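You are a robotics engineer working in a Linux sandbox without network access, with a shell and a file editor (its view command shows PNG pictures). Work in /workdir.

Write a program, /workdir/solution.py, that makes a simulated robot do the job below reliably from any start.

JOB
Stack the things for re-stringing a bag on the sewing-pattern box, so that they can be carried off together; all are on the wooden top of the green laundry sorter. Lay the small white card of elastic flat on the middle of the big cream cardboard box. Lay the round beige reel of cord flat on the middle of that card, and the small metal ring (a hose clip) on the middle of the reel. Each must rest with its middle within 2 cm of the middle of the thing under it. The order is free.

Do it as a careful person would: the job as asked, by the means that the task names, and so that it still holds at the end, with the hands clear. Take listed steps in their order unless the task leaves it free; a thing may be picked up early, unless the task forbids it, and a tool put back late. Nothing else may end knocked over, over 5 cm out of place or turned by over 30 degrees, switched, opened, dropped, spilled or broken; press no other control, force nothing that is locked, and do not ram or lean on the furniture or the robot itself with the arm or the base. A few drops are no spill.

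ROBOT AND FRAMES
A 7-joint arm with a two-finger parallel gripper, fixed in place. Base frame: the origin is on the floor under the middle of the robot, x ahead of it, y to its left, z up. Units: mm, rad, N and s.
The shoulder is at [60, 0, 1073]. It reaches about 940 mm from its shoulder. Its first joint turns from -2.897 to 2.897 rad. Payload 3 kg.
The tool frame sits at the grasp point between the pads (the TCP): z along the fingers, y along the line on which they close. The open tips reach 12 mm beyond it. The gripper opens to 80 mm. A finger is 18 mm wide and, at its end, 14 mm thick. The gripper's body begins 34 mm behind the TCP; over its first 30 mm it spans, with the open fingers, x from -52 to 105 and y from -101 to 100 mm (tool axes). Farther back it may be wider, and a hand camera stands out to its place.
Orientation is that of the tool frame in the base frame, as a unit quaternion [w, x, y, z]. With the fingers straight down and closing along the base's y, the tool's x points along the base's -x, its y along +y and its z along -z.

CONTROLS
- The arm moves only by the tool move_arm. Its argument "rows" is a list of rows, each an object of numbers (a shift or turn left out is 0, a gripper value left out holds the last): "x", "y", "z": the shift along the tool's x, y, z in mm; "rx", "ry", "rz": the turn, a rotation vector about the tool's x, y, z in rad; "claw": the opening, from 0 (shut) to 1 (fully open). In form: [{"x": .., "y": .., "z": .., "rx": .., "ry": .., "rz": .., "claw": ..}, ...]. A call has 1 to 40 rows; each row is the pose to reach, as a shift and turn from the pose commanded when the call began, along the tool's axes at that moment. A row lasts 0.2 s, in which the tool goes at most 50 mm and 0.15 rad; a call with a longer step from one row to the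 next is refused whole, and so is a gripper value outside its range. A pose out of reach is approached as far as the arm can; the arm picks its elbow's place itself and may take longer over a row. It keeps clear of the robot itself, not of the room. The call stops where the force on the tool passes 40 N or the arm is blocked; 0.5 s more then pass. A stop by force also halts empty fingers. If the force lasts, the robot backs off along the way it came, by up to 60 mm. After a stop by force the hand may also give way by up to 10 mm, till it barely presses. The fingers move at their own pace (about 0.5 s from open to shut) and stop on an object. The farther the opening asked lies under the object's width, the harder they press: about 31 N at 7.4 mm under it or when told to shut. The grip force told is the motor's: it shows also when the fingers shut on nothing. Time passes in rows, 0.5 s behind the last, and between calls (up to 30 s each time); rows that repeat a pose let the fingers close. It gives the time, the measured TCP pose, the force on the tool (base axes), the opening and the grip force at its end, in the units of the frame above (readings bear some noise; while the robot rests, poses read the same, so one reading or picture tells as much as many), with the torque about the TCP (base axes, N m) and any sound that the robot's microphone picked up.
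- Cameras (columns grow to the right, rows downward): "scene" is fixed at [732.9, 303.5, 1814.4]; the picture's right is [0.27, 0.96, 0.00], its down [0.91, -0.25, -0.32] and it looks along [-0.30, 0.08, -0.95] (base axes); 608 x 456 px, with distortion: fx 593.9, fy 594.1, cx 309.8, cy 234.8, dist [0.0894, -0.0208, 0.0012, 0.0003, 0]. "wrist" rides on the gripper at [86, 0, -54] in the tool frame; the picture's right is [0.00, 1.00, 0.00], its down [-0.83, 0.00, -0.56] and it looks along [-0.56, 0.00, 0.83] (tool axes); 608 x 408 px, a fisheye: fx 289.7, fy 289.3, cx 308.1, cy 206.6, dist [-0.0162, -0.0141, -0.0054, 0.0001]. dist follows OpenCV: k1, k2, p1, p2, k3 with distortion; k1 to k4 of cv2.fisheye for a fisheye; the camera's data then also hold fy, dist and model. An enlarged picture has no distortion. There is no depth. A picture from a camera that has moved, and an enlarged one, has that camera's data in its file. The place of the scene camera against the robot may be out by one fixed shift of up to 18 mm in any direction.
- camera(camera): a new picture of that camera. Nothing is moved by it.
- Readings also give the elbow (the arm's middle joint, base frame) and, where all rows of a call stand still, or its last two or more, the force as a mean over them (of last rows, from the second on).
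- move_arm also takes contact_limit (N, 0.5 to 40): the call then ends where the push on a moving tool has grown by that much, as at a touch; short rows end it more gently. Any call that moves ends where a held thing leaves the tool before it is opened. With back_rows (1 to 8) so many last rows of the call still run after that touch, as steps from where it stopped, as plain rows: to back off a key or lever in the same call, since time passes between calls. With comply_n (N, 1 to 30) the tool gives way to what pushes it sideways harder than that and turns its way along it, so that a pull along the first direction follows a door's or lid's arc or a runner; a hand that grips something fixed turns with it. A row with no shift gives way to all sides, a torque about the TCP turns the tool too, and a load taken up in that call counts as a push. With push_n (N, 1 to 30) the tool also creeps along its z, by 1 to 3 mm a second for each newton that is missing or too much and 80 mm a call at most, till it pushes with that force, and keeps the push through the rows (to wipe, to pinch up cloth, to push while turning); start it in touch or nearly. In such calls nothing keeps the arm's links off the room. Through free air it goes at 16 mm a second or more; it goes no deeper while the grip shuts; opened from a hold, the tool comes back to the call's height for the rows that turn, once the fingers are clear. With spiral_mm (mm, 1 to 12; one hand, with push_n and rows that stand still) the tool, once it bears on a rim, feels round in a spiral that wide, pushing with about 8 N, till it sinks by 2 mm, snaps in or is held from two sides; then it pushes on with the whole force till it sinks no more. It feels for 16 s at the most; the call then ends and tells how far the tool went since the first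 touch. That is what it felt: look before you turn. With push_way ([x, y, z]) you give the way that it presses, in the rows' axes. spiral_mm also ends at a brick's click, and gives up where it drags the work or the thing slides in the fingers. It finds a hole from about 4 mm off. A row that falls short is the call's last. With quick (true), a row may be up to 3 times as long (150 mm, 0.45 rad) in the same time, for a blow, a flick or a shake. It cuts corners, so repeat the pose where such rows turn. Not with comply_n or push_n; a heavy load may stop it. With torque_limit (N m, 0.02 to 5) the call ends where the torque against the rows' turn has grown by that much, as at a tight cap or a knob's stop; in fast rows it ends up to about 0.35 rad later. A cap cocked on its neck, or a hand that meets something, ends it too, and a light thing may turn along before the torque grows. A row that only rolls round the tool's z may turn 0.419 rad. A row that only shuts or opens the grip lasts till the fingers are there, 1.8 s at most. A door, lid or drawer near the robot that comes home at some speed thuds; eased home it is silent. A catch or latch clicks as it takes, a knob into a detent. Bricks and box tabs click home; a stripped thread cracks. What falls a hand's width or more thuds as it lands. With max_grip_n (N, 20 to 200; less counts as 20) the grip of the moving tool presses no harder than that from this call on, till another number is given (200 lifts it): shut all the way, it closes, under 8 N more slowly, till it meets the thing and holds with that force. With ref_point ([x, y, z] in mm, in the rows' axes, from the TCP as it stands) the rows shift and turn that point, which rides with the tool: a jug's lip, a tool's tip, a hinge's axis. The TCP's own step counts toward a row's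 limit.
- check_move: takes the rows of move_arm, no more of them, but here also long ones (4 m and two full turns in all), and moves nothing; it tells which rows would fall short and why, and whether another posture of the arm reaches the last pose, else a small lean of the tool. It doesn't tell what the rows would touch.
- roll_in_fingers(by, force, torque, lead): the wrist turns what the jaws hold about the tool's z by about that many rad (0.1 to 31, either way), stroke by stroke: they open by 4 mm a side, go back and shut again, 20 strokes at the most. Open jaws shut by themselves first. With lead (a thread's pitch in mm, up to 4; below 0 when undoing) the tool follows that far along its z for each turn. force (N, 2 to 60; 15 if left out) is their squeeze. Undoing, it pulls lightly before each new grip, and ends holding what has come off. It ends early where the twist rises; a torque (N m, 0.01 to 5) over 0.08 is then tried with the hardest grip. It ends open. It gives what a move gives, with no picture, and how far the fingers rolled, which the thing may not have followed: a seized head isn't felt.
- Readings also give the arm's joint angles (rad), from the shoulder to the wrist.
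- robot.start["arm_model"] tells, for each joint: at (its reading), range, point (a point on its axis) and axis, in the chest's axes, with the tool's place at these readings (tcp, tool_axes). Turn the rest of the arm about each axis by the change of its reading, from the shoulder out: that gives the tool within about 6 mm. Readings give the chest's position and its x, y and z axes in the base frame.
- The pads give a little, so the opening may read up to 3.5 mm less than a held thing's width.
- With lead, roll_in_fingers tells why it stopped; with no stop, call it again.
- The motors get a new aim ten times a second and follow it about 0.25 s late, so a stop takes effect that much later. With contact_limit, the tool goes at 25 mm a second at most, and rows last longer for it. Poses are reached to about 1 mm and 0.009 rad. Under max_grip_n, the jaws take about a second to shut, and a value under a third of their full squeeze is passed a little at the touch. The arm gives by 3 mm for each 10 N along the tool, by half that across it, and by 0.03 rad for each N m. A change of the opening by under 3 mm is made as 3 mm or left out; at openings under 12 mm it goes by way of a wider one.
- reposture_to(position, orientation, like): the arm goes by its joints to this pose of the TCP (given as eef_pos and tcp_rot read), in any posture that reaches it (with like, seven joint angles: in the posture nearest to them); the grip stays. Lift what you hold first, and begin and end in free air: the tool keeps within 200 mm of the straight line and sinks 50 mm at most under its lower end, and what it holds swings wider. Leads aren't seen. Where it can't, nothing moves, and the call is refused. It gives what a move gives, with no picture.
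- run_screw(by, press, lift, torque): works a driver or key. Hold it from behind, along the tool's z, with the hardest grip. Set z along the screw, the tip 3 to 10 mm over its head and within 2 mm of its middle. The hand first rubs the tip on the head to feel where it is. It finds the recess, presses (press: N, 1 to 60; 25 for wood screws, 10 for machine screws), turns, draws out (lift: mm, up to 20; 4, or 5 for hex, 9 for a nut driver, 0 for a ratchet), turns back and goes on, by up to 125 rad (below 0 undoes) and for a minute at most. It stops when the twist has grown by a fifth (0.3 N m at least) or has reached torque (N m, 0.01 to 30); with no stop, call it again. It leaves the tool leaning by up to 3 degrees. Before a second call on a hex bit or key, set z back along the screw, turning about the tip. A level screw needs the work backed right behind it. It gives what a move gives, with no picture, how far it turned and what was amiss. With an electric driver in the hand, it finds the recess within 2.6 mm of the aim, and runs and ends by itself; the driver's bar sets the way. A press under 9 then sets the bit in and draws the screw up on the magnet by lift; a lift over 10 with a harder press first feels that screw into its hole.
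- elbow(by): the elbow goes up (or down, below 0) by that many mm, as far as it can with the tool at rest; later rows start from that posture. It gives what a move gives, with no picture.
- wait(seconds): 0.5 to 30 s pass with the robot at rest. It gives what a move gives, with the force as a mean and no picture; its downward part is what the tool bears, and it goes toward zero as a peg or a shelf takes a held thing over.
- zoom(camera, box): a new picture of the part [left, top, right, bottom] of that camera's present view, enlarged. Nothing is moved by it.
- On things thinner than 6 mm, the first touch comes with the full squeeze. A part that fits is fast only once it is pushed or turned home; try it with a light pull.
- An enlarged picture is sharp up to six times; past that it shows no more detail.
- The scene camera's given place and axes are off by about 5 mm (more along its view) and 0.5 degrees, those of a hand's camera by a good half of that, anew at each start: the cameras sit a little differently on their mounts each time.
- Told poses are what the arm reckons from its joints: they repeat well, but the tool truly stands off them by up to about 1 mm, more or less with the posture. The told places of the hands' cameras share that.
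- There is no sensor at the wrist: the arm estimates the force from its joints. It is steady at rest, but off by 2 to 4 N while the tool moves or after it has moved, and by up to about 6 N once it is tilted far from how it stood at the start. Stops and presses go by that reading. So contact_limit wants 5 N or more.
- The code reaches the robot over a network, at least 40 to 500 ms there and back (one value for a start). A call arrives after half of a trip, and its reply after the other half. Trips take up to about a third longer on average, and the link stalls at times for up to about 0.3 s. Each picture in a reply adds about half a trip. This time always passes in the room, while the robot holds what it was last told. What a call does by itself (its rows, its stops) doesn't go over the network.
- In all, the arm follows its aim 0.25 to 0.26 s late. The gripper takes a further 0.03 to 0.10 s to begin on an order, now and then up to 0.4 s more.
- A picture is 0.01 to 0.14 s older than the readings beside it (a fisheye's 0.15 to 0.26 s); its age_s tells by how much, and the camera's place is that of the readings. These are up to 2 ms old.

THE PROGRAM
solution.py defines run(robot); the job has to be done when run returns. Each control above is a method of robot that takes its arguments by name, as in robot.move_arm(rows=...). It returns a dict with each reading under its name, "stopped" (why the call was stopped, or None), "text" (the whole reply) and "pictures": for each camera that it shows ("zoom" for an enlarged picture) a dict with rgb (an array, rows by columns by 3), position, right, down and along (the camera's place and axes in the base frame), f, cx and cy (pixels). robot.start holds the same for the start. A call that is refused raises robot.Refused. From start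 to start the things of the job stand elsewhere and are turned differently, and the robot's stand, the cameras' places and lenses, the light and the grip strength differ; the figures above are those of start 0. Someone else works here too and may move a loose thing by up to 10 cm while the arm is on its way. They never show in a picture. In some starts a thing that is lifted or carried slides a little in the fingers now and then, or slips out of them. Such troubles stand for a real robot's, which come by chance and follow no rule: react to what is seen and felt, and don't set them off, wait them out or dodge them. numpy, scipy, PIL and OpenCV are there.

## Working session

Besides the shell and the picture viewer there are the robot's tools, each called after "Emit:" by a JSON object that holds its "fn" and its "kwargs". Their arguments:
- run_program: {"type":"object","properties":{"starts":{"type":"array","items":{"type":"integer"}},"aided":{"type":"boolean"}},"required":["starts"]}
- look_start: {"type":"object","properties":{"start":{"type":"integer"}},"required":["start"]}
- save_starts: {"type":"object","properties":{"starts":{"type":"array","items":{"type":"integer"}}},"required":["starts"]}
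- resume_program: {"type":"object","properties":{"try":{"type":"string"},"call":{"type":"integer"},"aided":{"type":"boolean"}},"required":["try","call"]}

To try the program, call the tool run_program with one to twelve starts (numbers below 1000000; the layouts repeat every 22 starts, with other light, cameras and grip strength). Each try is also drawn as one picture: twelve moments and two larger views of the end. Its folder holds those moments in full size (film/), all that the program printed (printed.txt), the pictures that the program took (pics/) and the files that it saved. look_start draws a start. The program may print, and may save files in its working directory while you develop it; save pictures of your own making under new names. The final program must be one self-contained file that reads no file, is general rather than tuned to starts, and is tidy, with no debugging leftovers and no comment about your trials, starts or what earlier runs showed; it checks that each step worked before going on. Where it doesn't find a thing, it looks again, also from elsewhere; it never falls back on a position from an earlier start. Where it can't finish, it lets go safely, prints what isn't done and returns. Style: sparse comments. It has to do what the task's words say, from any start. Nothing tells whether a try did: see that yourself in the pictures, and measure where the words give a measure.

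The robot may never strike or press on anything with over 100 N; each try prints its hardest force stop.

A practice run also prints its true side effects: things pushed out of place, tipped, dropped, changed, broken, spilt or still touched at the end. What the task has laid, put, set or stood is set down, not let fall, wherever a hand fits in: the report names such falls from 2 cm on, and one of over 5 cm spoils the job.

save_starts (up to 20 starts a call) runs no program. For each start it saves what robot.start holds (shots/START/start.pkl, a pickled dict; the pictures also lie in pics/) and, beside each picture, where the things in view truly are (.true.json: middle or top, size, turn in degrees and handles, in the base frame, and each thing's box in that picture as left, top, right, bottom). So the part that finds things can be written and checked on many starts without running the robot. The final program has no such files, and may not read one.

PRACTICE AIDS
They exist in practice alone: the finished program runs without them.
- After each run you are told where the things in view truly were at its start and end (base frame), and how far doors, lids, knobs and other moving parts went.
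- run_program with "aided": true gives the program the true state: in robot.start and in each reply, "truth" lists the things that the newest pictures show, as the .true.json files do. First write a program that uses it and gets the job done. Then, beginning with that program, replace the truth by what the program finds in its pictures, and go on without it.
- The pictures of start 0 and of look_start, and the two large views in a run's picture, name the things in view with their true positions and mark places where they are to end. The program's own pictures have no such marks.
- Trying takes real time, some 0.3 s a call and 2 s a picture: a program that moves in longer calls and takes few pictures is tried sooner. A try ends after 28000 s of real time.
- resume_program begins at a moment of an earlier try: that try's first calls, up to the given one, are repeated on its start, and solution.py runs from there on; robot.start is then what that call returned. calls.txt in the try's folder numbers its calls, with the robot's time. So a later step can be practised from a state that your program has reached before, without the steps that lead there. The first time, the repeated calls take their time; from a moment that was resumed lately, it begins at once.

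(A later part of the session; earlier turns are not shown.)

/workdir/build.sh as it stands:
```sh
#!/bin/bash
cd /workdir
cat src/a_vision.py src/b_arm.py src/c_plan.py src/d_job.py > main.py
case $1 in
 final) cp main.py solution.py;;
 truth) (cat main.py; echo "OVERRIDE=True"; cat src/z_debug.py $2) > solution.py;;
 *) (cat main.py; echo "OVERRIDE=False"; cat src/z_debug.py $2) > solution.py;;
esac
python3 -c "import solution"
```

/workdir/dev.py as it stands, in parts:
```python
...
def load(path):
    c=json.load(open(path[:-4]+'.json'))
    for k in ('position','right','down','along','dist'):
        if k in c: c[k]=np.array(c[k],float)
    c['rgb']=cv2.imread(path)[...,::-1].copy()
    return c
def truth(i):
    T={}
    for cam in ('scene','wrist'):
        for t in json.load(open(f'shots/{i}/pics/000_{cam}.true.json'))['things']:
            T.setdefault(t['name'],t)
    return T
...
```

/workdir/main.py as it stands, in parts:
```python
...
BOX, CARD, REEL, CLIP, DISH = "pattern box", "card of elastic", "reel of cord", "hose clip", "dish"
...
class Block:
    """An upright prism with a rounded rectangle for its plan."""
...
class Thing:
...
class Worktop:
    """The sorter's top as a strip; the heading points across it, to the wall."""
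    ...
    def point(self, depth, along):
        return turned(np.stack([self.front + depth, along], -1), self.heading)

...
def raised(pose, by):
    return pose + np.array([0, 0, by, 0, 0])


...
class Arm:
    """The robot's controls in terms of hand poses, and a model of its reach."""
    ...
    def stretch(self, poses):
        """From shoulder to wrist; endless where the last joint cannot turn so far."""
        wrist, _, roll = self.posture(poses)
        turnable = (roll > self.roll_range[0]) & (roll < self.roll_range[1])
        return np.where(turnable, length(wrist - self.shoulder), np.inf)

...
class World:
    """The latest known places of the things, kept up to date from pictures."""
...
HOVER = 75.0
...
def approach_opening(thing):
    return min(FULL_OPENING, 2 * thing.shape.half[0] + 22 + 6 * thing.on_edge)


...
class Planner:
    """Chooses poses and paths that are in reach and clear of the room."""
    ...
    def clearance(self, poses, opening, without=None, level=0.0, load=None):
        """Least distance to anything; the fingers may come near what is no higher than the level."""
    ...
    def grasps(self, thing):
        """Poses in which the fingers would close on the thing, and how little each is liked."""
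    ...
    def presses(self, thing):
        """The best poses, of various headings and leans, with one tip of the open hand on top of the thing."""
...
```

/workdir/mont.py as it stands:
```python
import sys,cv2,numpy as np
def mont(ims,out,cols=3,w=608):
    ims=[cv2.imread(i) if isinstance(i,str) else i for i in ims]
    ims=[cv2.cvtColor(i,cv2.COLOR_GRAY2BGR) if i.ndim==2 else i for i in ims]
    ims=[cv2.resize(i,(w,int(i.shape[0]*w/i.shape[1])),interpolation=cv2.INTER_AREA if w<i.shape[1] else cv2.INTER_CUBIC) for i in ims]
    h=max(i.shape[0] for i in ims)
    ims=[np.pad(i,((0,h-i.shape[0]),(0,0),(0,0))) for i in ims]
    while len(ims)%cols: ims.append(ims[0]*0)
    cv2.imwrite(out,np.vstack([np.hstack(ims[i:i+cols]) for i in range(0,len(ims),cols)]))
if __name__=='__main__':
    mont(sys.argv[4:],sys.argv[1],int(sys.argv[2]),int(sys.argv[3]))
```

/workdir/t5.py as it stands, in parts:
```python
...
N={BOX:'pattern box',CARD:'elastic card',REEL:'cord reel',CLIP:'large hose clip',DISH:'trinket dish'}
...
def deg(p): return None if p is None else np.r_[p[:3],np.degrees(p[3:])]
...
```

Emit:
{"fn": "run_program", "kwargs": {"starts": [17,18,19,20,21]}}

```text
start 17: the program ran to its end; ended at 178 s after 99 calls; force stops 0; side effects: none; picture: runs/026_start17/film.png
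truly, at the start (base frame, mm): elastic card middle [688.0, 200.0, 873.0], turned 45.0 degrees; pattern box middle [542.0, 606.0, 903.0], turned -153.0 degrees; cord reel middle [367.0, 496.0, 878.0], turned 19.0 degrees; large hose clip middle [660.0, 368.0, 872.0], turned 16.0 degrees
truly, at the end (base frame, mm): elastic card middle [545.0, 606.0, 943.0], turned 25.0 degrees; pattern box middle [542.0, 606.0, 903.0], turned -153.0 degrees; cord reel middle [543.0, 607.0, 958.0], turned 19.0 degrees; large hose clip middle [541.0, 607.0, 972.0], turned 17.0 degrees; coin middle [379.0, 776.0, 877.0], turned 155.0 degrees; door key middle [357.0, 782.0, 880.0], turned 105.0 degrees; coin middle [340.0, 765.0, 877.0], turned 75.0 degrees; trinket dish middle [357.0, 781.0, 880.0], turned 75.0 degrees; coin middle [346.0, 801.0, 879.0], turned 114.0 degrees; colour catcher box middle [800.0, 292.0, 948.0], turned -45.0 degrees; colour catcher box middle [842.0, 331.0, 948.0], turned -43.0 degrees
truly, parts that move: sorter middle drawer slides from 0 (shut) to 257 (open) mm: 0 at the start, 0 to 0 on the way, 0 at the end; sorter left drawer slides from 0 (shut) to 257 (open) mm: 0 at the start, 0 to 0 on the way, 0 at the end; sorter right drawer slides from 0 (shut) to 257 (open) mm: 0 at the start, 0 to 0 on the way, 0 at the end
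Trying again: the card of elastic is not in the fingers.
Done: the card, the reel and the hose clip are stacked on the box.

start 18: the program ran to its end; ended at 169 s after 78 calls; force stops 0; side effects: none; picture: runs/026_start18/film.png
truly, at the start (base frame, mm): elastic card middle [493.0, 199.0, 873.0], turned 45.0 degrees; pattern box middle [378.0, 569.0, 903.0], turned -123.0 degrees; cord reel middle [263.0, 351.0, 878.0], turned 152.0 degrees; large hose clip middle [619.0, 426.0, 872.0], turned 91.0 degrees; coin middle [106.0, 667.0, 877.0], turned 75.0 degrees; door key middle [123.0, 683.0, 880.0], turned 105.0 degrees; trinket dish middle [123.0, 683.0, 880.0], turned 75.0 degrees; coin middle [145.0, 677.0, 877.0], turned 155.0 degrees; coin middle [112.0, 703.0, 879.0], turned 114.0 degrees
truly, at the end (base frame, mm): elastic card middle [379.0, 570.0, 943.0], turned 45.0 degrees; pattern box middle [378.0, 569.0, 903.0], turned -123.0 degrees; cord reel middle [379.0, 571.0, 958.0], turned 142.0 degrees; large hose clip middle [619.0, 426.0, 872.0], turned 91.0 degrees; colour catcher box middle [588.0, 292.0, 948.0], turned -45.0 degrees; colour catcher box middle [629.0, 331.0, 948.0], turned -43.0 degrees; colour catcher box middle [682.0, 204.0, 948.0], turned -42.0 degrees; colour catcher box middle [722.0, 240.0, 948.0], turned -47.0 degrees; sorter right drawer middle [600.0, 142.0, 751.0], slid to 0.0 (shut 0.0, open 257.0)
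truly, parts that move: sorter middle drawer slides from 0 (shut) to 257 (open) mm: 0 at the start, 0 to 0 on the way, 0 at the end; sorter left drawer slides from 0 (shut) to 257 (open) mm: 0 at the start, 0 to 0 on the way, 0 at the end; sorter right drawer slides from 0 (shut) to 257 (open) mm: 0 at the start, 0 to 0 on the way, 0 at the end
Trying again: the hose clip lies in a tight place.
Not done: the hand cannot get at the hose clip. Not known to be stacked: hose clip.

start 19: the program ran to its end; ended at 168 s after 89 calls; force stops 0; side effects: none; picture: runs/026_start19/film.png
truly, at the start (base frame, mm): elastic card middle [666.0, 353.0, 873.0], turned 45.0 degrees; pattern box middle [530.0, 563.0, 903.0], turned 54.0 degrees; cord reel middle [312.0, 510.0, 878.0], turned 45.0 degrees; large hose clip middle [699.0, 495.0, 872.0], turned 141.0 degrees
truly, at the end (base frame, mm): elastic card middle [529.0, 565.0, 943.0], turned 45.0 degrees; pattern box middle [530.0, 564.0, 903.0], turned 54.0 degrees; cord reel middle [527.0, 566.0, 958.0], turned 45.0 degrees; large hose clip middle [528.0, 564.0, 972.0], turned 141.0 degrees; coin middle [319.0, 645.0, 877.0], turned 155.0 degrees; door key middle [298.0, 651.0, 880.0], turned 105.0 degrees; trinket dish middle [298.0, 651.0, 880.0], turned 75.0 degrees; coin middle [281.0, 635.0, 877.0], turned 75.0 degrees; coin middle [286.0, 671.0, 879.0], turned 114.0 degrees
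truly, parts that move: sorter middle drawer slides from 0 (shut) to 257 (open) mm: 0 at the start, 0 to 0 on the way, 0 at the end; sorter left drawer slides from 0 (shut) to 257 (open) mm: 0 at the start, 0 to 0 on the way, 0 at the end; sorter right drawer slides from 0 (shut) to 257 (open) mm: 0 at the start, 0 to 0 on the way, 0 at the end
Done: the card, the reel and the hose clip are stacked on the box.

start 20: the program ran to its end; ended at 136 s after 77 calls; force stops 0; side effects: none; picture: runs/026_start20/film.png
truly, at the start (base frame, mm): elastic card middle [665.0, -282.0, 873.0], turned 0.0 degrees; pattern box middle [734.0, 41.0, 903.0], turned 81.0 degrees; cord reel middle [563.0, 190.0, 878.0], turned 0.0 degrees; large hose clip middle [922.0, -166.0, 872.0], turned -91.0 degrees; colour catcher box middle [772.0, -359.0, 948.0], turned -90.0 degrees
truly, at the end (base frame, mm): elastic card middle [735.0, 41.0, 943.0], turned 3.0 degrees; pattern box middle [734.0, 41.0, 903.0], turned 81.0 degrees; cord reel middle [734.0, 42.0, 958.0], turned 0.0 degrees; large hose clip middle [922.0, -166.0, 872.0], turned -91.0 degrees; colour catcher box middle [772.0, -359.0, 948.0], turned -90.0 degrees; colour catcher box middle [829.0, -361.0, 948.0], turned -88.0 degrees; colour catcher box middle [777.0, -488.0, 948.0], turned -87.0 degrees; colour catcher box middle [831.0, -491.0, 948.0], turned -92.0 degrees
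truly, parts that move: sorter middle drawer slides from 0 (shut) to 257 (open) mm: 0 at the start, 0 to 0 on the way, 0 at the end; sorter left drawer slides from 0 (shut) to 257 (open) mm: 0 at the start, 0 to 0 on the way, 0 at the end; sorter right drawer slides from 0 (shut) to 257 (open) mm: 0 at the start, 0 to 0 on the way, 0 at the end
Trying again: the card of elastic does not show where it was.
Trying again: the hose clip lies in a tight place.
Not done: the hand cannot get at the hose clip. Not known to be stacked: hose clip.

start 21: the program ran to its end; ended at 176 s after 104 calls; force stops 0; side effects: none; picture: runs/026_start21/film.png
truly, at the start (base frame, mm): elastic card middle [723.0, 396.0, 873.0], turned 45.0 degrees; pattern box middle [509.0, 690.0, 903.0], turned 50.0 degrees; cord reel middle [421.0, 511.0, 878.0], turned 122.0 degrees; large hose clip middle [658.0, 459.0, 872.0], turned 71.0 degrees; coin middle [292.0, 764.0, 877.0], turned 75.0 degrees; coin middle [331.0, 774.0, 877.0], turned 155.0 degrees; door key middle [309.0, 780.0, 880.0], turned 105.0 degrees; trinket dish middle [309.0, 780.0, 880.0], turned 75.0 degrees; sorter middle drawer middle [583.0, 442.0, 751.0], slid to 0.0 (shut 0.0, open 257.0); coin middle [297.0, 800.0, 879.0], turned 114.0 degrees; sorter left drawer middle [319.0, 706.0, 751.0], slid to 0.0 (shut 0.0, open 257.0)
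truly, at the end (base frame, mm): elastic card middle [510.0, 690.0, 943.0], turned 135.0 degrees; pattern box middle [509.0, 690.0, 903.0], turned 49.0 degrees; cord reel middle [512.0, 692.0, 958.0], turned 123.0 degrees; large hose clip middle [513.0, 689.0, 972.0], turned 76.0 degrees; coin middle [331.0, 774.0, 877.0], turned 155.0 degrees; door key middle [309.0, 780.0, 880.0], turned 105.0 degrees; trinket dish middle [309.0, 780.0, 880.0], turned 75.0 degrees; coin middle [292.0, 764.0, 877.0], turned 75.0 degrees; coin middle [297.0, 800.0, 879.0], turned 114.0 degrees
truly, parts that move: sorter middle drawer slides from 0 (shut) to 257 (open) mm: 0 at the start, 0 to 0 on the way, 0 at the end; sorter left drawer slides from 0 (shut) to 257 (open) mm: 0 at the start, 0 to 0 on the way, 0 at the end; sorter right drawer slides from 0 (shut) to 257 (open) mm: 0 at the start, 0 to 0 on the way, 0 at the end
Trying again: the card of elastic is not in the fingers.
Trying again: the card of elastic does not show where it was.
Done: the card, the reel and the hose clip are stacked on the box.
```

View /workdir/runs/025_start12/film.png

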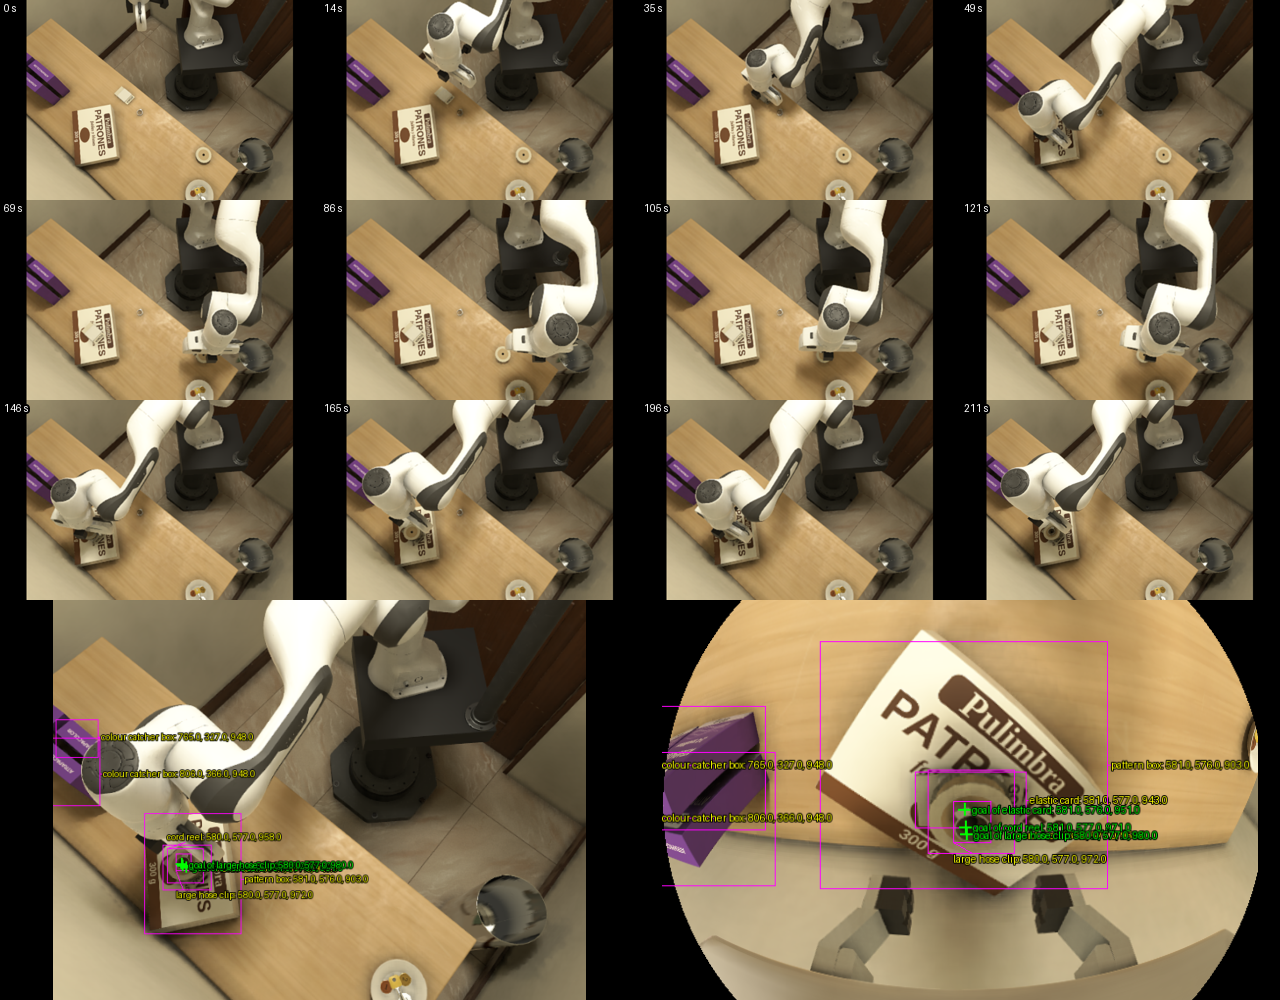

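View /workdir/runs/026_start18/film.png

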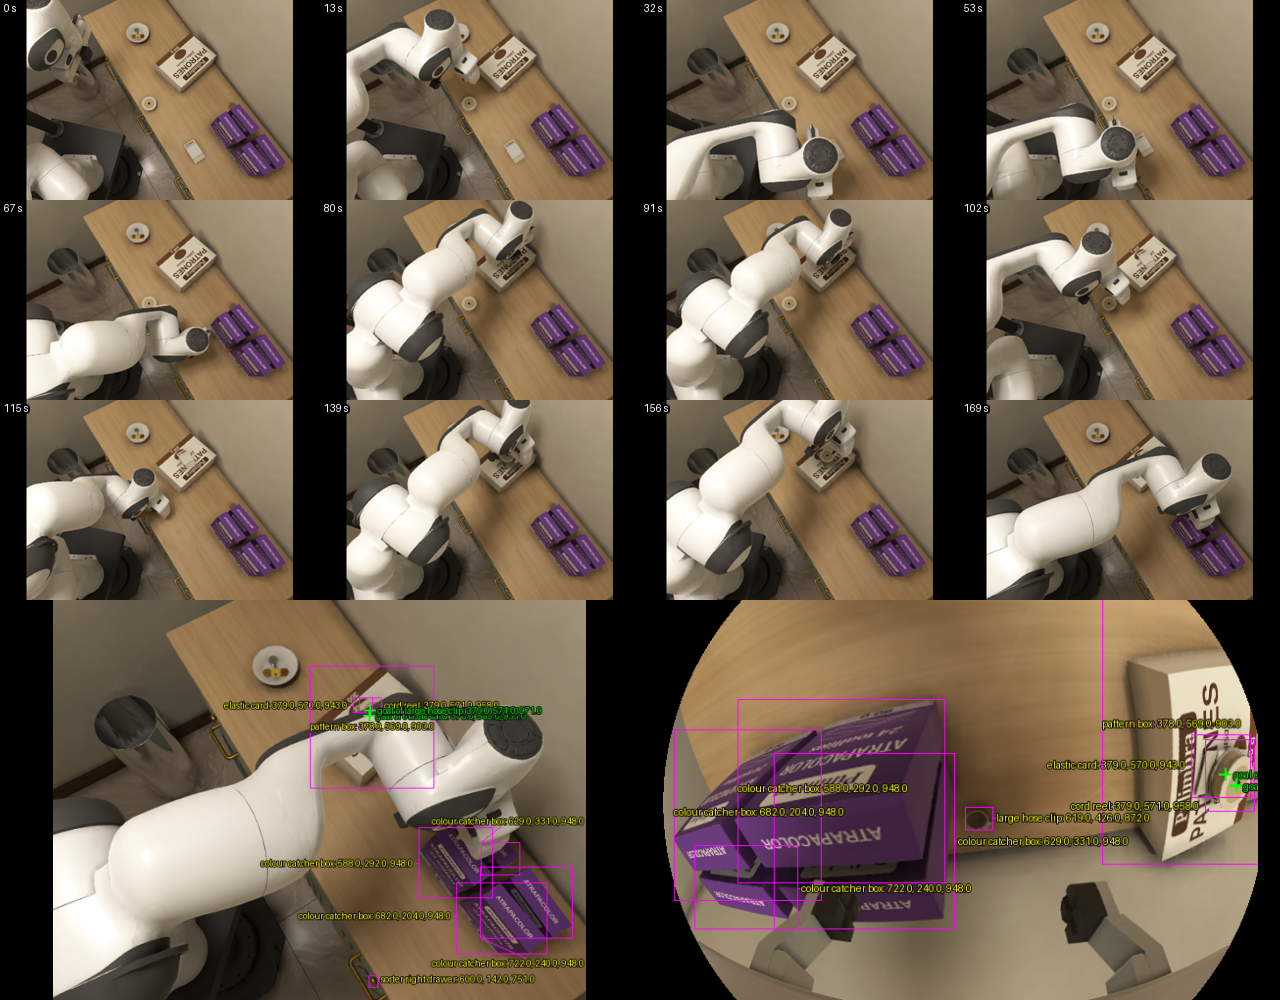

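View /workdir/runs/026_start20/film.png

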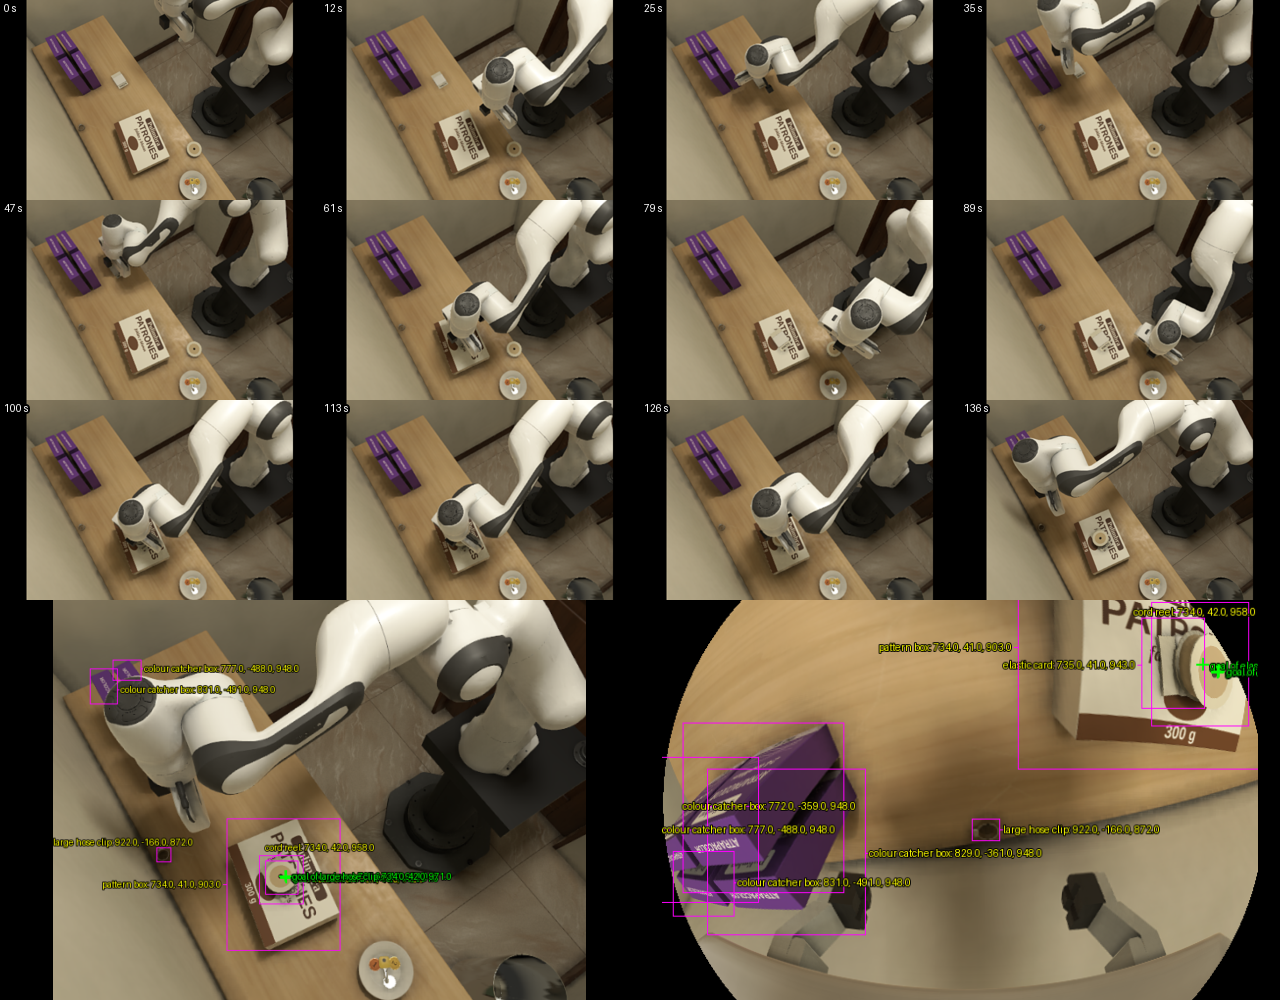

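```bash
cd /workdir && cat t6.py; cat replay.py; cat src/z_debug.py; ls
```

```text
import os,time
os.environ['OMP_NUM_THREADS']='1';os.environ['OPENBLAS_NUM_THREADS']='1'
from t5 import *
from multiprocessing import Pool
arm,_=world(0)
def sample_world(seed):
    rng=np.random.default_rng(seed);W=World();w=W.worktop=Worktop(np.pi/4,rng.choice([433,483,483,533,533,583])-2.)
    a=rng.choice([-351,-351,-300,-251.]);W.cartons=[Block(w.point(285.,a-100.),np.pi/4,(72+8,100+10),1028.)]
    W.things[DISH]=Thing(DISH,w.point(rng.uniform(135,190),a+rng.uniform(520,700)),868.)
    for n in STACK:
        while 1:
            t=Thing(n,w.point(rng.uniform(39,374),a+rng.uniform(-110,720)),868.,np.pi/4 if n==CARD else rng.uniform(0,7))
            h=t.hull()[:,:2]
            if not 430<length(t.xy-(60,0))<872 or w.depth(h).max()>404 or (n==BOX and not 85<w.depth(t.xy)<300): continue
            if all(b.beside(h).min()>(45 if b.top>930 else 30) and t.block.beside(b.xy)>0 for b in W.obstacles(None)[1:]): break
        W.things[n]=t
    return W,a
def one(seed):
    W,a=sample_world(seed);P=Planner(arm,W);box=W.things[BOX];foot=box.top;out=[];w=W.worktop
    for n in STACK[1:]:
        t=W.things[n];g=P.grasp(t,box.xy,foot)[0]
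        if g is None:
            t0=time.time();alt=P.slide(t,box.xy,foot);tight=''
            if not alt:
                P.least_clearance=TIGHT_CLEARANCE;tight='TIGHT';g=P.grasp(t,box.xy,foot)[0];alt=(g,g) if g is not None else P.slide(t,box.xy,foot)
            out.append(f"{seed} {n[:4]} {tight} {'aside' if alt else 'NONE'} depth {w.depth(t.xy):.0f} r {length(t.xy-(60,0)):.0f} carton {W.cartons[0].beside(t.xy):.0f} box {box.block.beside(t.xy):.0f} {time.time()-t0:.0f}s {alt and (deg(alt[0])[3:],turned((alt[1]-alt[0])[:2],-w.heading))}")
        W.things[n]=replace(t,xy=box.xy,foot=foot);foot+=t.shape.height
    return out
if __name__=='__main__':
    R=Pool().map(one,range(int(sys.argv[1])))
    print('\n'.join([x for x in sum(R,[]) if 'TIGHT' in x]));print(sum(any('NONE' in x for x in r) for r in R),'of',len(R),'aside',sum(any('aside' in x for x in r) for r in R))
import os
os.environ['OMP_NUM_THREADS']='1';os.environ['OPENBLAS_NUM_THREADS']='1'
from t4 import *
from multiprocessing import Pool
cv2.setNumThreads(1)
def vw(I,l):
    v=View(I[l['file']]);v.position,v.axes=l['position'],l['axes'];v.open=np.unpackbits(l['open'])[:v.open.size].reshape(v.open.shape);return v
def wd(l,pr):
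    W=World();W.worktop=Worktop(**l['worktop']);W.things.update({k:Thing(**t) for k,t in l['things'].items()});W.cartons=[Block(**b) for b in l['cartons']];W.printed=pr;W.fallen=set(l.get('fallen',()));return W
def one(r):
    L,P,I=runlog(r);pr=None;out=[]
    for l in L:
        n=l['name']
        if n==DISH or (pr is not None and n[:4] not in sys.argv[1]): continue
        v=vw(I,l);W=wd(l,pr)
        if os.environ.get('FALLEN'): W.fallen={CARD,REEL,CLIP}
        f=W.refind(v,n,l['radius'],l['centre'])
        if pr is None and n==BOX and f: pr=lid_print(v,f)
        if N[n] not in l['truth'] or n[:4] not in sys.argv[1]: continue
        t=tt(l['truth'],n);far=v.position[2]>1500
        if n==CARD and W.riders(CARD): continue
        if f and (length(f.xy-t.xy)>(30 if far else 7) or abs(f.foot-t.foot)>3): out.append(('FALSE',r,l['file'],n[:4],(f.xy-t.xy).round(),round(f.foot-t.foot),round(f.score,2)))
        elif f: out.append(('ok',n[:4]+('T' if t.foot<870 else 'S'),f.score))
        elif length(t.xy-v.position[:2])<140 and 'zoom' not in l['file']: out.append(('MISS',r,l['file'],n[:4],'cam h',round(v.position[2]-t.top)))
    return out
if __name__=='__main__':
    R=sum(Pool(2).map(one,[os.path.basename(p) for g in sys.argv[2:] for p in sorted(glob.glob('runs/'+g))]),[])
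    for k in('FALSE','MISS'):
        x=[x for x in R if x[0]==k];print(k,len(x))
        for y in x[:14]: print(' ',*y[1:])
    for k in sorted({x[1] for x in R if x[0]=='ok'}):
        s=np.sort([x[2] for x in R if x[0]=='ok' and x[1]==k]);print(k,len(s),s[:4],np.median(s).round(2))


# ---- development only
import pickle, time, copy
_N={BOX:'pattern box',CARD:'elastic card',REEL:'cord reel',CLIP:'large hose clip',DISH:'trinket dish'}
_T={}; _LOG=[]; _PUR={}; _J=[]; _PICS=[]; _IM={}
np.set_printoptions(precision=1,suppress=True,linewidth=200)
class _Spy:
    def __init__(s,r):
        s.r=r; s.Refused=r.Refused; s.start=r.start; s.n=0; s.note(r.start)
    def note(s,o):
        for t in o.get('truth',[]):
            if t['name']=='colour catcher box': _PUR[tuple(t['centre'])]=t
            if t['name'] in _T and t['name'] in _N.values() and not (_J and _J[0].hold and _N[_J[0].hold.thing.name]==t['name']) and np.abs(np.subtract(t['centre'],_T[t['name']]['centre'])).max()>8: print('moved',s.n,t['name'][-9:],t['centre'],t['yaw'],'tilt',t['tilt'])
            _T[t['name']]=t
        for k,p in o.get('pictures',{}).items(): p['file']=f'{s.n:03d}_{k}'; _IM[p['file']]={**p,'rgb':cv2.imencode('.jpg',p['rgb'],[cv2.IMWRITE_JPEG_QUALITY,98,cv2.IMWRITE_JPEG_SAMPLING_FACTOR,cv2.IMWRITE_JPEG_SAMPLING_FACTOR_444])[1]}
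    def __getattr__(s,k):
        def f(**a):
            o=getattr(s.r,k)(**a); s.n+=1; s.note(o); j=_J[0]
            if k=='move_arm':
                j.arm.reading=o; p=j.arm.pose
                print(f" {s.n} t{o['time']} mv{len(a['rows'])}",np.r_[p[:3],np.degrees(p[3:])],'F',o['ft_force'],'op',o['opening'],o['gripper_force'],'q7',o['joint angles'][6],round(j.arm.posture(p[None])[2][0],2),'st',j.arm.stretch(p[None])[0].round(),(o['stopped'] or '')[:90],[l for l in o['text'].split('\n') if 'sound' in l or 'heard' in l] or '')
            elif k in('camera','zoom'):
                _PICS.append(dict(file=list(o['pictures'].values())[0]['file'],cam=a['camera'],reading={q:v for q,v in j.arm.reading.items() if q in('eef_pos','tcp_rot','opening','joint angles')},truth=copy.deepcopy(_T),hold=j.hold and vars(j.hold.at(j.arm.pose))))
                if j.hold and _N[j.hold.thing.name] in _T:
                    t=_T[_N[j.hold.thing.name]]; h=j.hold.at(j.arm.pose)
                    print('   held true-model',turned(t['centre'][:2]-h.xy,-j.arm.pose[3]),round(t['foot_top_z'][0]-h.foot,1),'tilt',t['tilt'])
            return o
        return f
_refind=World.refind
def _rf(s,view,name,radius,centre=None):
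    rec=dict(file=view.lens.get('file'),open=np.packbits(view.open),name=name,radius=radius,centre=centre,position=view.position.copy(),axes=view.axes.copy(),things={k:dict(vars(v)) for k,v in s.things.items()},worktop=dict(vars(s.worktop)),cartons=[dict(vars(b)) for b in s.cartons],truth=copy.deepcopy(_T))
    _LOG.append(rec)
    r=_refind(s,view,name,radius,centre); t=_T.get(_N[name])
    m=f"   see {rec['file']} {name[:4]} "
    if r:
        m+=f"{r.xy} foot {r.foot:.0f} score {r.score:.2f}"
        if t: m+=f" ERR {r.xy-t['centre'][:2]} dz {r.foot-t['foot_top_z'][0]:.0f} dyaw {0 if name in (REEL,DISH) else wrapped(np.degrees(r.yaw)-t['yaw'],180):.0f}"
    else: m+='NOT FOUND'
    print(m)
    if OVERRIDE and t:
        r=s.things[name]=Thing(name,np.array(t['centre'][:2]),t['foot_top_z'][0],np.radians(t['yaw']),1.)
    return r
World.refind=_rf
_fc=find_cartons
def find_cartons(views,worktop,centre):
    b=_fc(views,worktop,centre)
    m=f'   top {np.degrees(worktop.heading):.1f} {worktop.front:.0f} cartons '+' '.join(f'{x.xy}{x.half}' for x in b)
    if _PUR and b:
        c=np.vstack([t['centre'][:2]+turned(combinations([-55,55],[-20,20]),np.radians(t['yaw'])) for t in _PUR.values()])
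        tb=[Block(np.array(t['centre'][:2]),np.radians(t['yaw']),(55,20),0) for t in _PUR.values()]
        m+=f' dist {min(x.beside(centre) for x in b):.0f} true {min(x.beside(centre) for x in tb):.0f} stickout {np.min([x.beside(c) for x in b],0).max():.0f}'
    print(m); return b
_oe=World.on_edge
def _on_edge(s,view,name,centre):
    r=_oe(s,view,name,centre); t=_T.get(_N[name]); print('lump',view.lens.get('file'),name[:4],r and (r.xy,round(np.degrees(r.yaw))),t and (t['centre'],t['yaw'],t['tilt'])); return r
World.on_edge=_on_edge
_sf=Job.slide_free
def _slide(s,name,*a):
    print('slide',name,s.things[name].xy); _sf(s,name,*a); print('slid to',s.things[name].xy)
Job.slide_free=_slide
_ji=Job.__init__
def _init(s,r):
    _J.append(s); s.hold=None; _ji(s,r)
Job.__init__=_init
_run=run
def run(robot):
    import io,contextlib,traceback
    buf=io.StringIO()
    with contextlib.redirect_stdout(buf):
        try: _run(_Spy(robot))
        except Exception: print(traceback.format_exc().replace('\n ','\n.'))
    open('log.txt','w').write(buf.getvalue())
    pickle.dump((_LOG,_PICS,_IM),open('log.pkl','wb'))
    print('\n'.join(l[:150] for l in buf.getvalue().split('\n') if l and l[0]!=' '))
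build.sh
cal.pkl
dev.py
ed.py
final_candidate_1.py
hand.py
lg.sh
main.py
mont.py
pics
replay.py
runs
shots
solution.py
src
src_v2
start0
t1.py
t10.py
t11.py
t12.py
t13.py
t2.py
t3.py
t4.py
t5.py
t6.py
t7.py
t8.py
t9.py
```

Emit:
{"fn": "save_starts", "kwargs": {"starts": [12,13,14,15,16,17,18,19,20,21]}}

```text
shots/12: start.pkl, pics/000_scene.true.json, pics/000_wrist.true.json
shots/13: start.pkl, pics/000_scene.true.json, pics/000_wrist.true.json
shots/14: start.pkl, pics/000_scene.true.json, pics/000_wrist.true.json
shots/15: start.pkl, pics/000_scene.true.json, pics/000_wrist.true.json
shots/16: start.pkl, pics/000_scene.true.json, pics/000_wrist.true.json
shots/17: start.pkl, pics/000_scene.true.json, pics/000_wrist.true.json
shots/18: start.pkl, pics/000_scene.true.json, pics/000_wrist.true.json
shots/19: start.pkl, pics/000_scene.true.json, pics/000_wrist.true.json
shots/20: start.pkl, pics/000_scene.true.json, pics/000_wrist.true.json
shots/21: start.pkl, pics/000_scene.true.json, pics/000_wrist.true.json
```

```bash
cd /workdir && cat t5.py; cat t4.py | head -40; cat dev.py; cat hand.py | head -50; python3 - <<'E'
import json
for s in (18,20):
    d=json.load(open(f'shots/{s}/pics/000_scene.true.json'))
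    d=d if isinstance(d,list) else d.get('things',d)
    for t in d: print(s,{k:v for k,v in t.items() if k not in('box','handles')})
E
```

```text
from dev import *
from main import *
import sys,types
np.set_printoptions(precision=1,suppress=True,linewidth=220)
N={BOX:'pattern box',CARD:'elastic card',REEL:'cord reel',CLIP:'large hose clip',DISH:'trinket dish'}
def world(i):
    S=pickle.load(open(f'shots/{i}/start.pkl','rb'));T=truth(i)
    al=[t for cam in('scene','wrist') for t in json.load(open(f'shots/{i}/pics/000_{cam}.true.json'))['things']]
    W=World()
    for n in N:
        if N[n] in T: t=T[N[n]];W.things[n]=Thing(n,np.array(t['centre'][:2],float),868.,np.radians(t['yaw']))
    box=W.things[BOX];v=View(S['pictures']['scene']);b=matches(v,BOX,868,box.xy,50)[0];v=v.remounted(at_height(box.xy-b.xy,0.))
    w=find_worktop([v],box.xy,[np.pi/4],np.arange(-411,0));w.front=33+round((w.front-33)/50)*50;W.worktop=w
    P=[t for t in al if t['name']=='colour catcher box']
    if P: a=max(w.along(np.array(t['centre'][:2])) for t in P)
    else: a=-410
    W.cartons=[Block(w.point(240+28.,a-64.),np.pi/4,(52,123),868+160.)]
    return Arm(types.SimpleNamespace(start=S)),W
def deg(p): return None if p is None else np.r_[p[:3],np.degrees(p[3:])]
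if __name__=='__main__':
  for i in map(int,sys.argv[1:]):
    arm,W=world(i);P=Planner(arm,W);box=W.things[BOX];foot=box.top
    print(i,'front',W.worktop.front,'carton along',W.worktop.along(W.cartons[0].xy).round()+123,{n[:4]:(int(W.worktop.depth(t.xy)),int(W.worktop.along(t.xy))) for n,t in W.things.items()})
    for n in STACK[1:]:
        t=W.things[n];g=P.grasp(t,box.xy,foot)[0]
        if g is None: print('   ',n,'NONE')
        else:
            s,c=P.set_down(Hold(t,g),box.xy,foot,g[3])
            print('   ',n[:4],deg(g)[3:],'clear',P.clearance(g[None],approach_opening(t),n,868),'st',arm.stretch(raised(g,HOVER)[None]),'set',deg(s)[3:],arm.stretch(s[None]),'rel',wrapped(np.degrees(g[3]-t.yaw),180).round())
        W.things[n]=replace(t,xy=box.xy,foot=foot);foot+=t.shape.height
from dev import *
import main
from main import *
import sys
np.set_printoptions(precision=2,suppress=True,linewidth=220)
N={BOX:'pattern box',CARD:'elastic card',REEL:'cord reel',CLIP:'large hose clip'}
def tt(T,n):
    t=T[N[n]];return Thing(n,np.array(t['centre'][:2]),t['foot_top_z'][0],np.radians(t['yaw']))
def cases(runs):
  for r in runs:
    L,P,I=runlog(r);m=pr=None
    for p in P:
        rec=[l for l in L if l['file']==p['file']]
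        if not rec: continue
        v=View(I[p['file']]);v.open=np.unpackbits(rec[0]['open'])[:v.open.size].reshape(v.open.shape)
        R=Rotation.from_quat(np.roll(p['reading']['tcp_rot'],-1));T=p['truth']
        if p['cam']=='wrist':
            if m is None: m=mounting_error(v,np.array(p['reading']['eef_pos']),R,p['reading']['opening'],matches(v,BOX,868,tt(T,BOX).xy,30)[0])
            v=v.remounted(*R.apply(m))
            if pr is None: pr=lid_print(v,matches(v,BOX,868,tt(T,BOX).xy,30)[0])
        W=World();W.worktop=Worktop(**rec[0]['worktop']);W.things.update({n:tt(T,n) for n in N})
        W.printed=pr;b=matches(v,BOX,868,tt(T,BOX).xy,10)
        if b and b[0].score>0: W.things[BOX]=b[0]
        for n in N:
            t=W.things[n]
            if p['hold'] and p['hold']['name']==n or T[N[n]]['tilt']>3: continue
            if ('zoom' in p['file'])!=(n==CLIP): continue
            if p['cam']=='wrist' and length(t.xy-p['reading']['eef_pos'][:2])>130: continue
            if n==CLIP and not v.shows(v.pixels(at_height(t.xy,t.top)[None,None])).all(): continue
            u=copy.copy(v);u.open=v.open.copy()
            for q in W.riders(n):
                if not(p['hold'] and p['hold']['name']==q.name): u=u.without([q.hull(2)])
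            kind=('table' if t.foot<870 else 'stack')+('+hold' if p['hold'] else '')+('+cover' if n==CARD and [q for q in W.riders(n) if q.foot<t.top+2] else '')
            yield r,p['file'],n,kind,u,W,t
def evaluate(C,n,shape,label=''):
    out={}
    for r,f,nn,kind,u,W,t in C:
        if nn!=n: continue
        m=W.search(u,n,t.xy,130 if n!=CLIP else 40,shape)
        ok=lambda q: length(q.xy-t.xy)<(6 if u.position[2]<1500 else 30) and (shape.round or abs(wrapped(q.yaw-t.yaw,np.pi))<.2)
import json,pickle,glob,os,numpy as np,cv2
from mont import mont
def load(path):
    c=json.load(open(path[:-4]+'.json'))
    for k in ('position','right','down','along','dist'):
        if k in c: c[k]=np.array(c[k],float)
    c['rgb']=cv2.imread(path)[...,::-1].copy()
    return c
def truth(i):
    T={}
    for cam in ('scene','wrist'):
        for t in json.load(open(f'shots/{i}/pics/000_{cam}.true.json'))['things']:
            T.setdefault(t['name'],t)
    return T
def proj(c,P):
    d=P-c['position']
    x,y,z=d@c['right'],d@c['down'],d@c['along']
    k=c.get('dist')
    if c.get('model')=='fisheye':
        r=np.hypot(x,y)+1e-9;t=np.arctan2(r,z);t2=t*t
        s=t*(1+t2*(k[0]+t2*(k[1]+t2*(k[2]+t2*k[3]))))/r;a,b=x*s,y*s
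    else:
        a,b=x/z,y/z
        if k is not None:
            r=a*a+b*b;s=1+r*(k[0]+r*(k[1]+r*k[4]))
            a,b=a*s+2*k[2]*a*b+k[3]*(r+2*a*a),b*s+k[2]*(r+2*b*b)+2*k[3]*a*b
    return c['cx']+c['f']*a,c['cy']+c.get('fy',c['f'])*b
def ortho(c,ctr,yaw,hx,hy,S):
    x,y=np.meshgrid(np.arange(-hx,hx,1/S),np.arange(hy,-hy,-1/S))
    P=np.stack([ctr[0]+x*np.cos(yaw)-y*np.sin(yaw),ctr[1]+x*np.sin(yaw)+y*np.cos(yaw),x*0+ctr[2]],-1)
    u,v=proj(c,P)
    return cv2.remap(c['rgb'][...,::-1].copy(),u.astype('f4'),v.astype('f4'),cv2.INTER_LINEAR)
def grid(im,hx,hy,S,step):
    g=im.copy()
    for t in range(-(hx//step)*step,hx,step): cv2.line(g,(int((t+hx)*S),0),(int((t+hx)*S),2000),(0,255,0),1); cv2.putText(im,str(t),(int((t+hx)*S),12),0,.4,(0,255,255))
    for t in range(-(hy//step)*step,hy,step): cv2.line(g,(0,int((hy-t)*S)),(2000,int((hy-t)*S)),(0,255,0),1); cv2.putText(im,str(t),(0,int((hy-t)*S)),0,.4,(0,255,255))
    return cv2.addWeighted(im,.7,g,.3,0)
def runlog(r):
    L,P,I=pickle.load(open(f'runs/{r}/log.pkl','rb'))
    for p in I.values(): p['rgb']=cv2.imdecode(p['rgb'],1)
    return L,P,I
def show(items,cols=3,w=560):
    cache={};ims=[]
    for r,n in items:
        if r not in cache: cache[r]=runlog(r)[2]
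        k=[k for k in cache[r] if int(k[:3])==n][0]
        im=cache[r][k]['rgb'][...,::-1].copy();cv2.putText(im,f'{r} {k}',(5,16),0,.55,(0,255,0),1);ims.append(im)
    mont(ims,'pics/a.png',cols,w)
import pickle,numpy as np,cv2
from scipy.spatial.transform import Rotation as Rot
from mont import mont
o=pickle.load(open('runs/003_start5/hand.pkl','rb'))
ims=[]
for k,ax in [(0,1),(1,0),(2,1)]:
    p,q,c=o[k];R=Rot.from_quat(q,scalar_first=True)
    S=2
    a,z=np.meshgrid(np.arange(-150,150,1/S),np.arange(-300,30,1/S))
    P=np.zeros(a.shape+(3,));P[...,ax]=a;P[...,2]=z
    d=R.apply(P.reshape(-1,3)).reshape(P.shape)+p-c['position']
    u=c['cx']+c['f']*(d@c['right'])/(d@c['along']); v=c['cy']+c['f']*(d@c['down'])/(d@c['along'])
    im=cv2.remap(c['rgb'][...,::-1].copy(),u.astype('f4'),v.astype('f4'),cv2.INTER_CUBIC)
    im=(255*(im/255)**.65).astype('u1')
    print(R.inv().apply(c['position']-p))
    g=im.copy()
    for t in range(-150,150,50): cv2.line(g,((t+150)*S,0),((t+150)*S,700),(0,255,0),1); cv2.putText(g,str(t),((t+150)*S,12),0,.45,(0,255,255))
    for t in range(-300,30,50): cv2.line(g,(0,(t+300)*S),(700,(t+300)*S),(0,255,0),1); cv2.putText(g,str(t),(0,(t+300)*S),0,.45,(0,255,255))
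    ims.append(cv2.addWeighted(im,.4,g,.6,0))
mont(ims,'pics/a.png',3,600)
18 {'name': 'elastic card', 'centre': [493.0, 199.0, 873.0], 'size': [53.0, 85.0, 10.0], 'yaw': 45.0, 'tilt': 0, 'foot_top_z': [868.0, 878.0]}
18 {'name': 'pattern box', 'centre': [378.0, 569.0, 903.0], 'size': [220.0, 160.0, 70.0], 'yaw': -123.0, 'tilt': 0, 'foot_top_z': [868.0, 938.0]}
18 {'name': 'cord reel', 'centre': [263.0, 351.0, 878.0], 'size': [64.0, 64.0, 20.0], 'yaw': 152.0, 'tilt': 0, 'foot_top_z': [868.0, 888.0]}
18 {'name': 'large hose clip', 'centre': [619.0, 426.0, 872.0], 'size': [28.0, 28.0, 9.0], 'yaw': 91.0, 'tilt': 0, 'foot_top_z': [868.0, 877.0]}
18 {'name': 'coin', 'centre': [106.0, 667.0, 877.0], 'size': [24.0, 24.0, 2.0], 'yaw': 75.0, 'tilt': 0, 'foot_top_z': [876.0, 878.0]}
18 {'name': 'door key', 'centre': [123.0, 683.0, 880.0], 'size': [50.0, 23.0, 2.0], 'yaw': 105.0, 'tilt': 3, 'foot_top_z': [877.0, 882.0]}
18 {'name': 'trinket dish', 'centre': [123.0, 683.0, 880.0], 'size': [110.0, 110.0, 24.0], 'yaw': 75.0, 'tilt': 0, 'foot_top_z': [868.0, 892.0]}
18 {'name': 'coin', 'centre': [145.0, 677.0, 877.0], 'size': [24.0, 24.0, 2.0], 'yaw': 155.0, 'tilt': 0, 'foot_top_z': [876.0, 878.0]}
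18 {'name': 'coin', 'centre': [112.0, 703.0, 879.0], 'size': [24.0, 24.0, 2.0], 'yaw': 114.0, 'tilt': 9, 'foot_top_z': [876.0, 882.0]}
20 {'name': 'elastic card', 'centre': [665.0, -282.0, 873.0], 'size': [53.0, 85.0, 10.0], 'yaw': 0.0, 'tilt': 0, 'foot_top_z': [868.0, 878.0]}
20 {'name': 'pattern box', 'centre': [734.0, 41.0, 903.0], 'size': [220.0, 160.0, 70.0], 'yaw': 81.0, 'tilt': 0, 'foot_top_z': [868.0, 938.0]}
20 {'name': 'cord reel', 'centre': [563.0, 190.0, 878.0], 'size': [64.0, 64.0, 20.0], 'yaw': 0.0, 'tilt': 0, 'foot_top_z': [868.0, 888.0]}
20 {'name': 'large hose clip', 'centre': [922.0, -166.0, 872.0], 'size': [28.0, 28.0, 9.0], 'yaw': -91.0, 'tilt': 0, 'foot_top_z': [868.0, 877.0]}
20 {'name': 'colour catcher box', 'centre': [772.0, -359.0, 948.0], 'size': [110.0, 40.0, 160.0], 'yaw': -90.0, 'tilt': 0, 'foot_top_z': [868.0, 1028.0]}
```

```bash
cd /workdir && tail -8 runs/026_start20/calls.txt | cut -c1-200; ls runs/026_start20/pics | tail -8; tail -8 runs/026_start18/calls.txt | cut -c1-200; ls runs/026_start18/pics | tail -8
```

```text
70 126.4 s move_arm
71 126.6 s camera
72 130.1 s move_arm
73 130.3 s camera
74 131.4 s zoom
75 132.7 s move_arm
76 132.9 s camera
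77 135.8 s move_arm
092_wrist.json
092_wrist.png
094_wrist.json
094_wrist.png
095_zoom.json
095_zoom.png
097_wrist.json
097_wrist.png
71 156.3 s move_arm
72 156.6 s camera
73 160.7 s move_arm
74 161.0 s camera
75 162.3 s zoom
76 163.8 s move_arm
77 164.1 s camera
78 168.5 s move_arm
094_wrist.json
094_wrist.png
096_wrist.json
096_wrist.png
097_zoom.json
097_zoom.png
099_wrist.json
099_wrist.png
```

```bash
cd /workdir && cat > t14.py <<'E'
from t5 import *
def true_world(i,front,heading,a):
    S=pickle.load(open(f'shots/{i}/start.pkl','rb'));T=truth(i);W=World()
    for n in N:
        if N[n] in T: t=T[N[n]];W.things[n]=Thing(n,np.array(t['centre'][:2],float),868.,np.radians(t['yaw']))
    w=W.worktop=Worktop(heading,front)
    W.cartons=[Block(w.point(239+29.,a-64.),heading,(52,123),868+160.)]
    return Arm(types.SimpleNamespace(start=S)),W
CASES={18:(383,np.pi/4,-209.5),20:(533,0.,-359.)}
if __name__=='__main__':
  for i,c in CASES.items():
    arm,W=true_world(i,*c);P=Planner(arm,W);box=W.things[BOX];print(i,arm.shoulder)
    W.things[CARD]=replace(W.things[CARD],xy=box.xy,foot=938);W.things[REEL]=replace(W.things[REEL],xy=box.xy,foot=948)
    t=W.things[CLIP]
    poses,_=P.grasps(t);st=arm.stretch(poses);st2=arm.stretch(raised(poses,HOVER));cl=P.clearance(poses,approach_opening(t),CLIP,868)
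    for k in np.argsort(-np.where(np.isfinite(st),cl,-99))[:5]: print(' grasp',deg(poses[k])[3:]-(np.degrees(c[1]),0),cl[k].round(1),st[k].round(),st2[k].round())
    P.least_clearance=-50
    poses,cost=P.presses(t);st=arm.stretch(poses);cl=P.clearance(poses,80,CLIP,868)
    for k in range(5): print(' press',deg(poses[k])[3:]-(np.degrees(c[1]),0),cl[k].round(1),st[k].round(),cost[k].round(1))
E
python3 t14.py; ./build.sh dev
```

```text
18 [  60.     0.2 1073.1]
 grasp [0. 5.] -19.9 597.0 603.0
 grasp [-10.   5.] -22.9 597.0 603.0
 grasp [10. 10.] -23.4 582.0 587.0
 grasp [-10.   0.] -25.6 615.0 621.0
 grasp [0. 0.] -26.9 615.0 621.0
 press [10. 10.] -13.4 568.0 24.3
 press [20. 15.] -16.0 549.0 27.9
 press [ 0. 10.] -16.5 575.0 28.3
 press [0. 5.] -17.2 592.0 29.2
 press [ 80. -45.] -15.4 602.0 29.2
20 [  60.    -0.2 1073.1]
 grasp [ 0. 30.] -0.4 702.0 700.0
 grasp [-10.  30.] -3.1 700.0 698.0
 grasp [ 0. 25.] -6.4 713.0 713.0
 grasp [-10.  25.] -8.4 712.0 712.0
 grasp [10. 30.] -9.9 706.0 705.0
 press [-20.  30.] 0.5 694.0 12.2
 press [150. -40.] 0.1 675.0 12.4
 press [ 0. 30.] -0.4 693.0 12.8
 press [10. 30.] -1.8 689.0 13.6
 press [-20.  25.] -0.6 705.0 14.3
```

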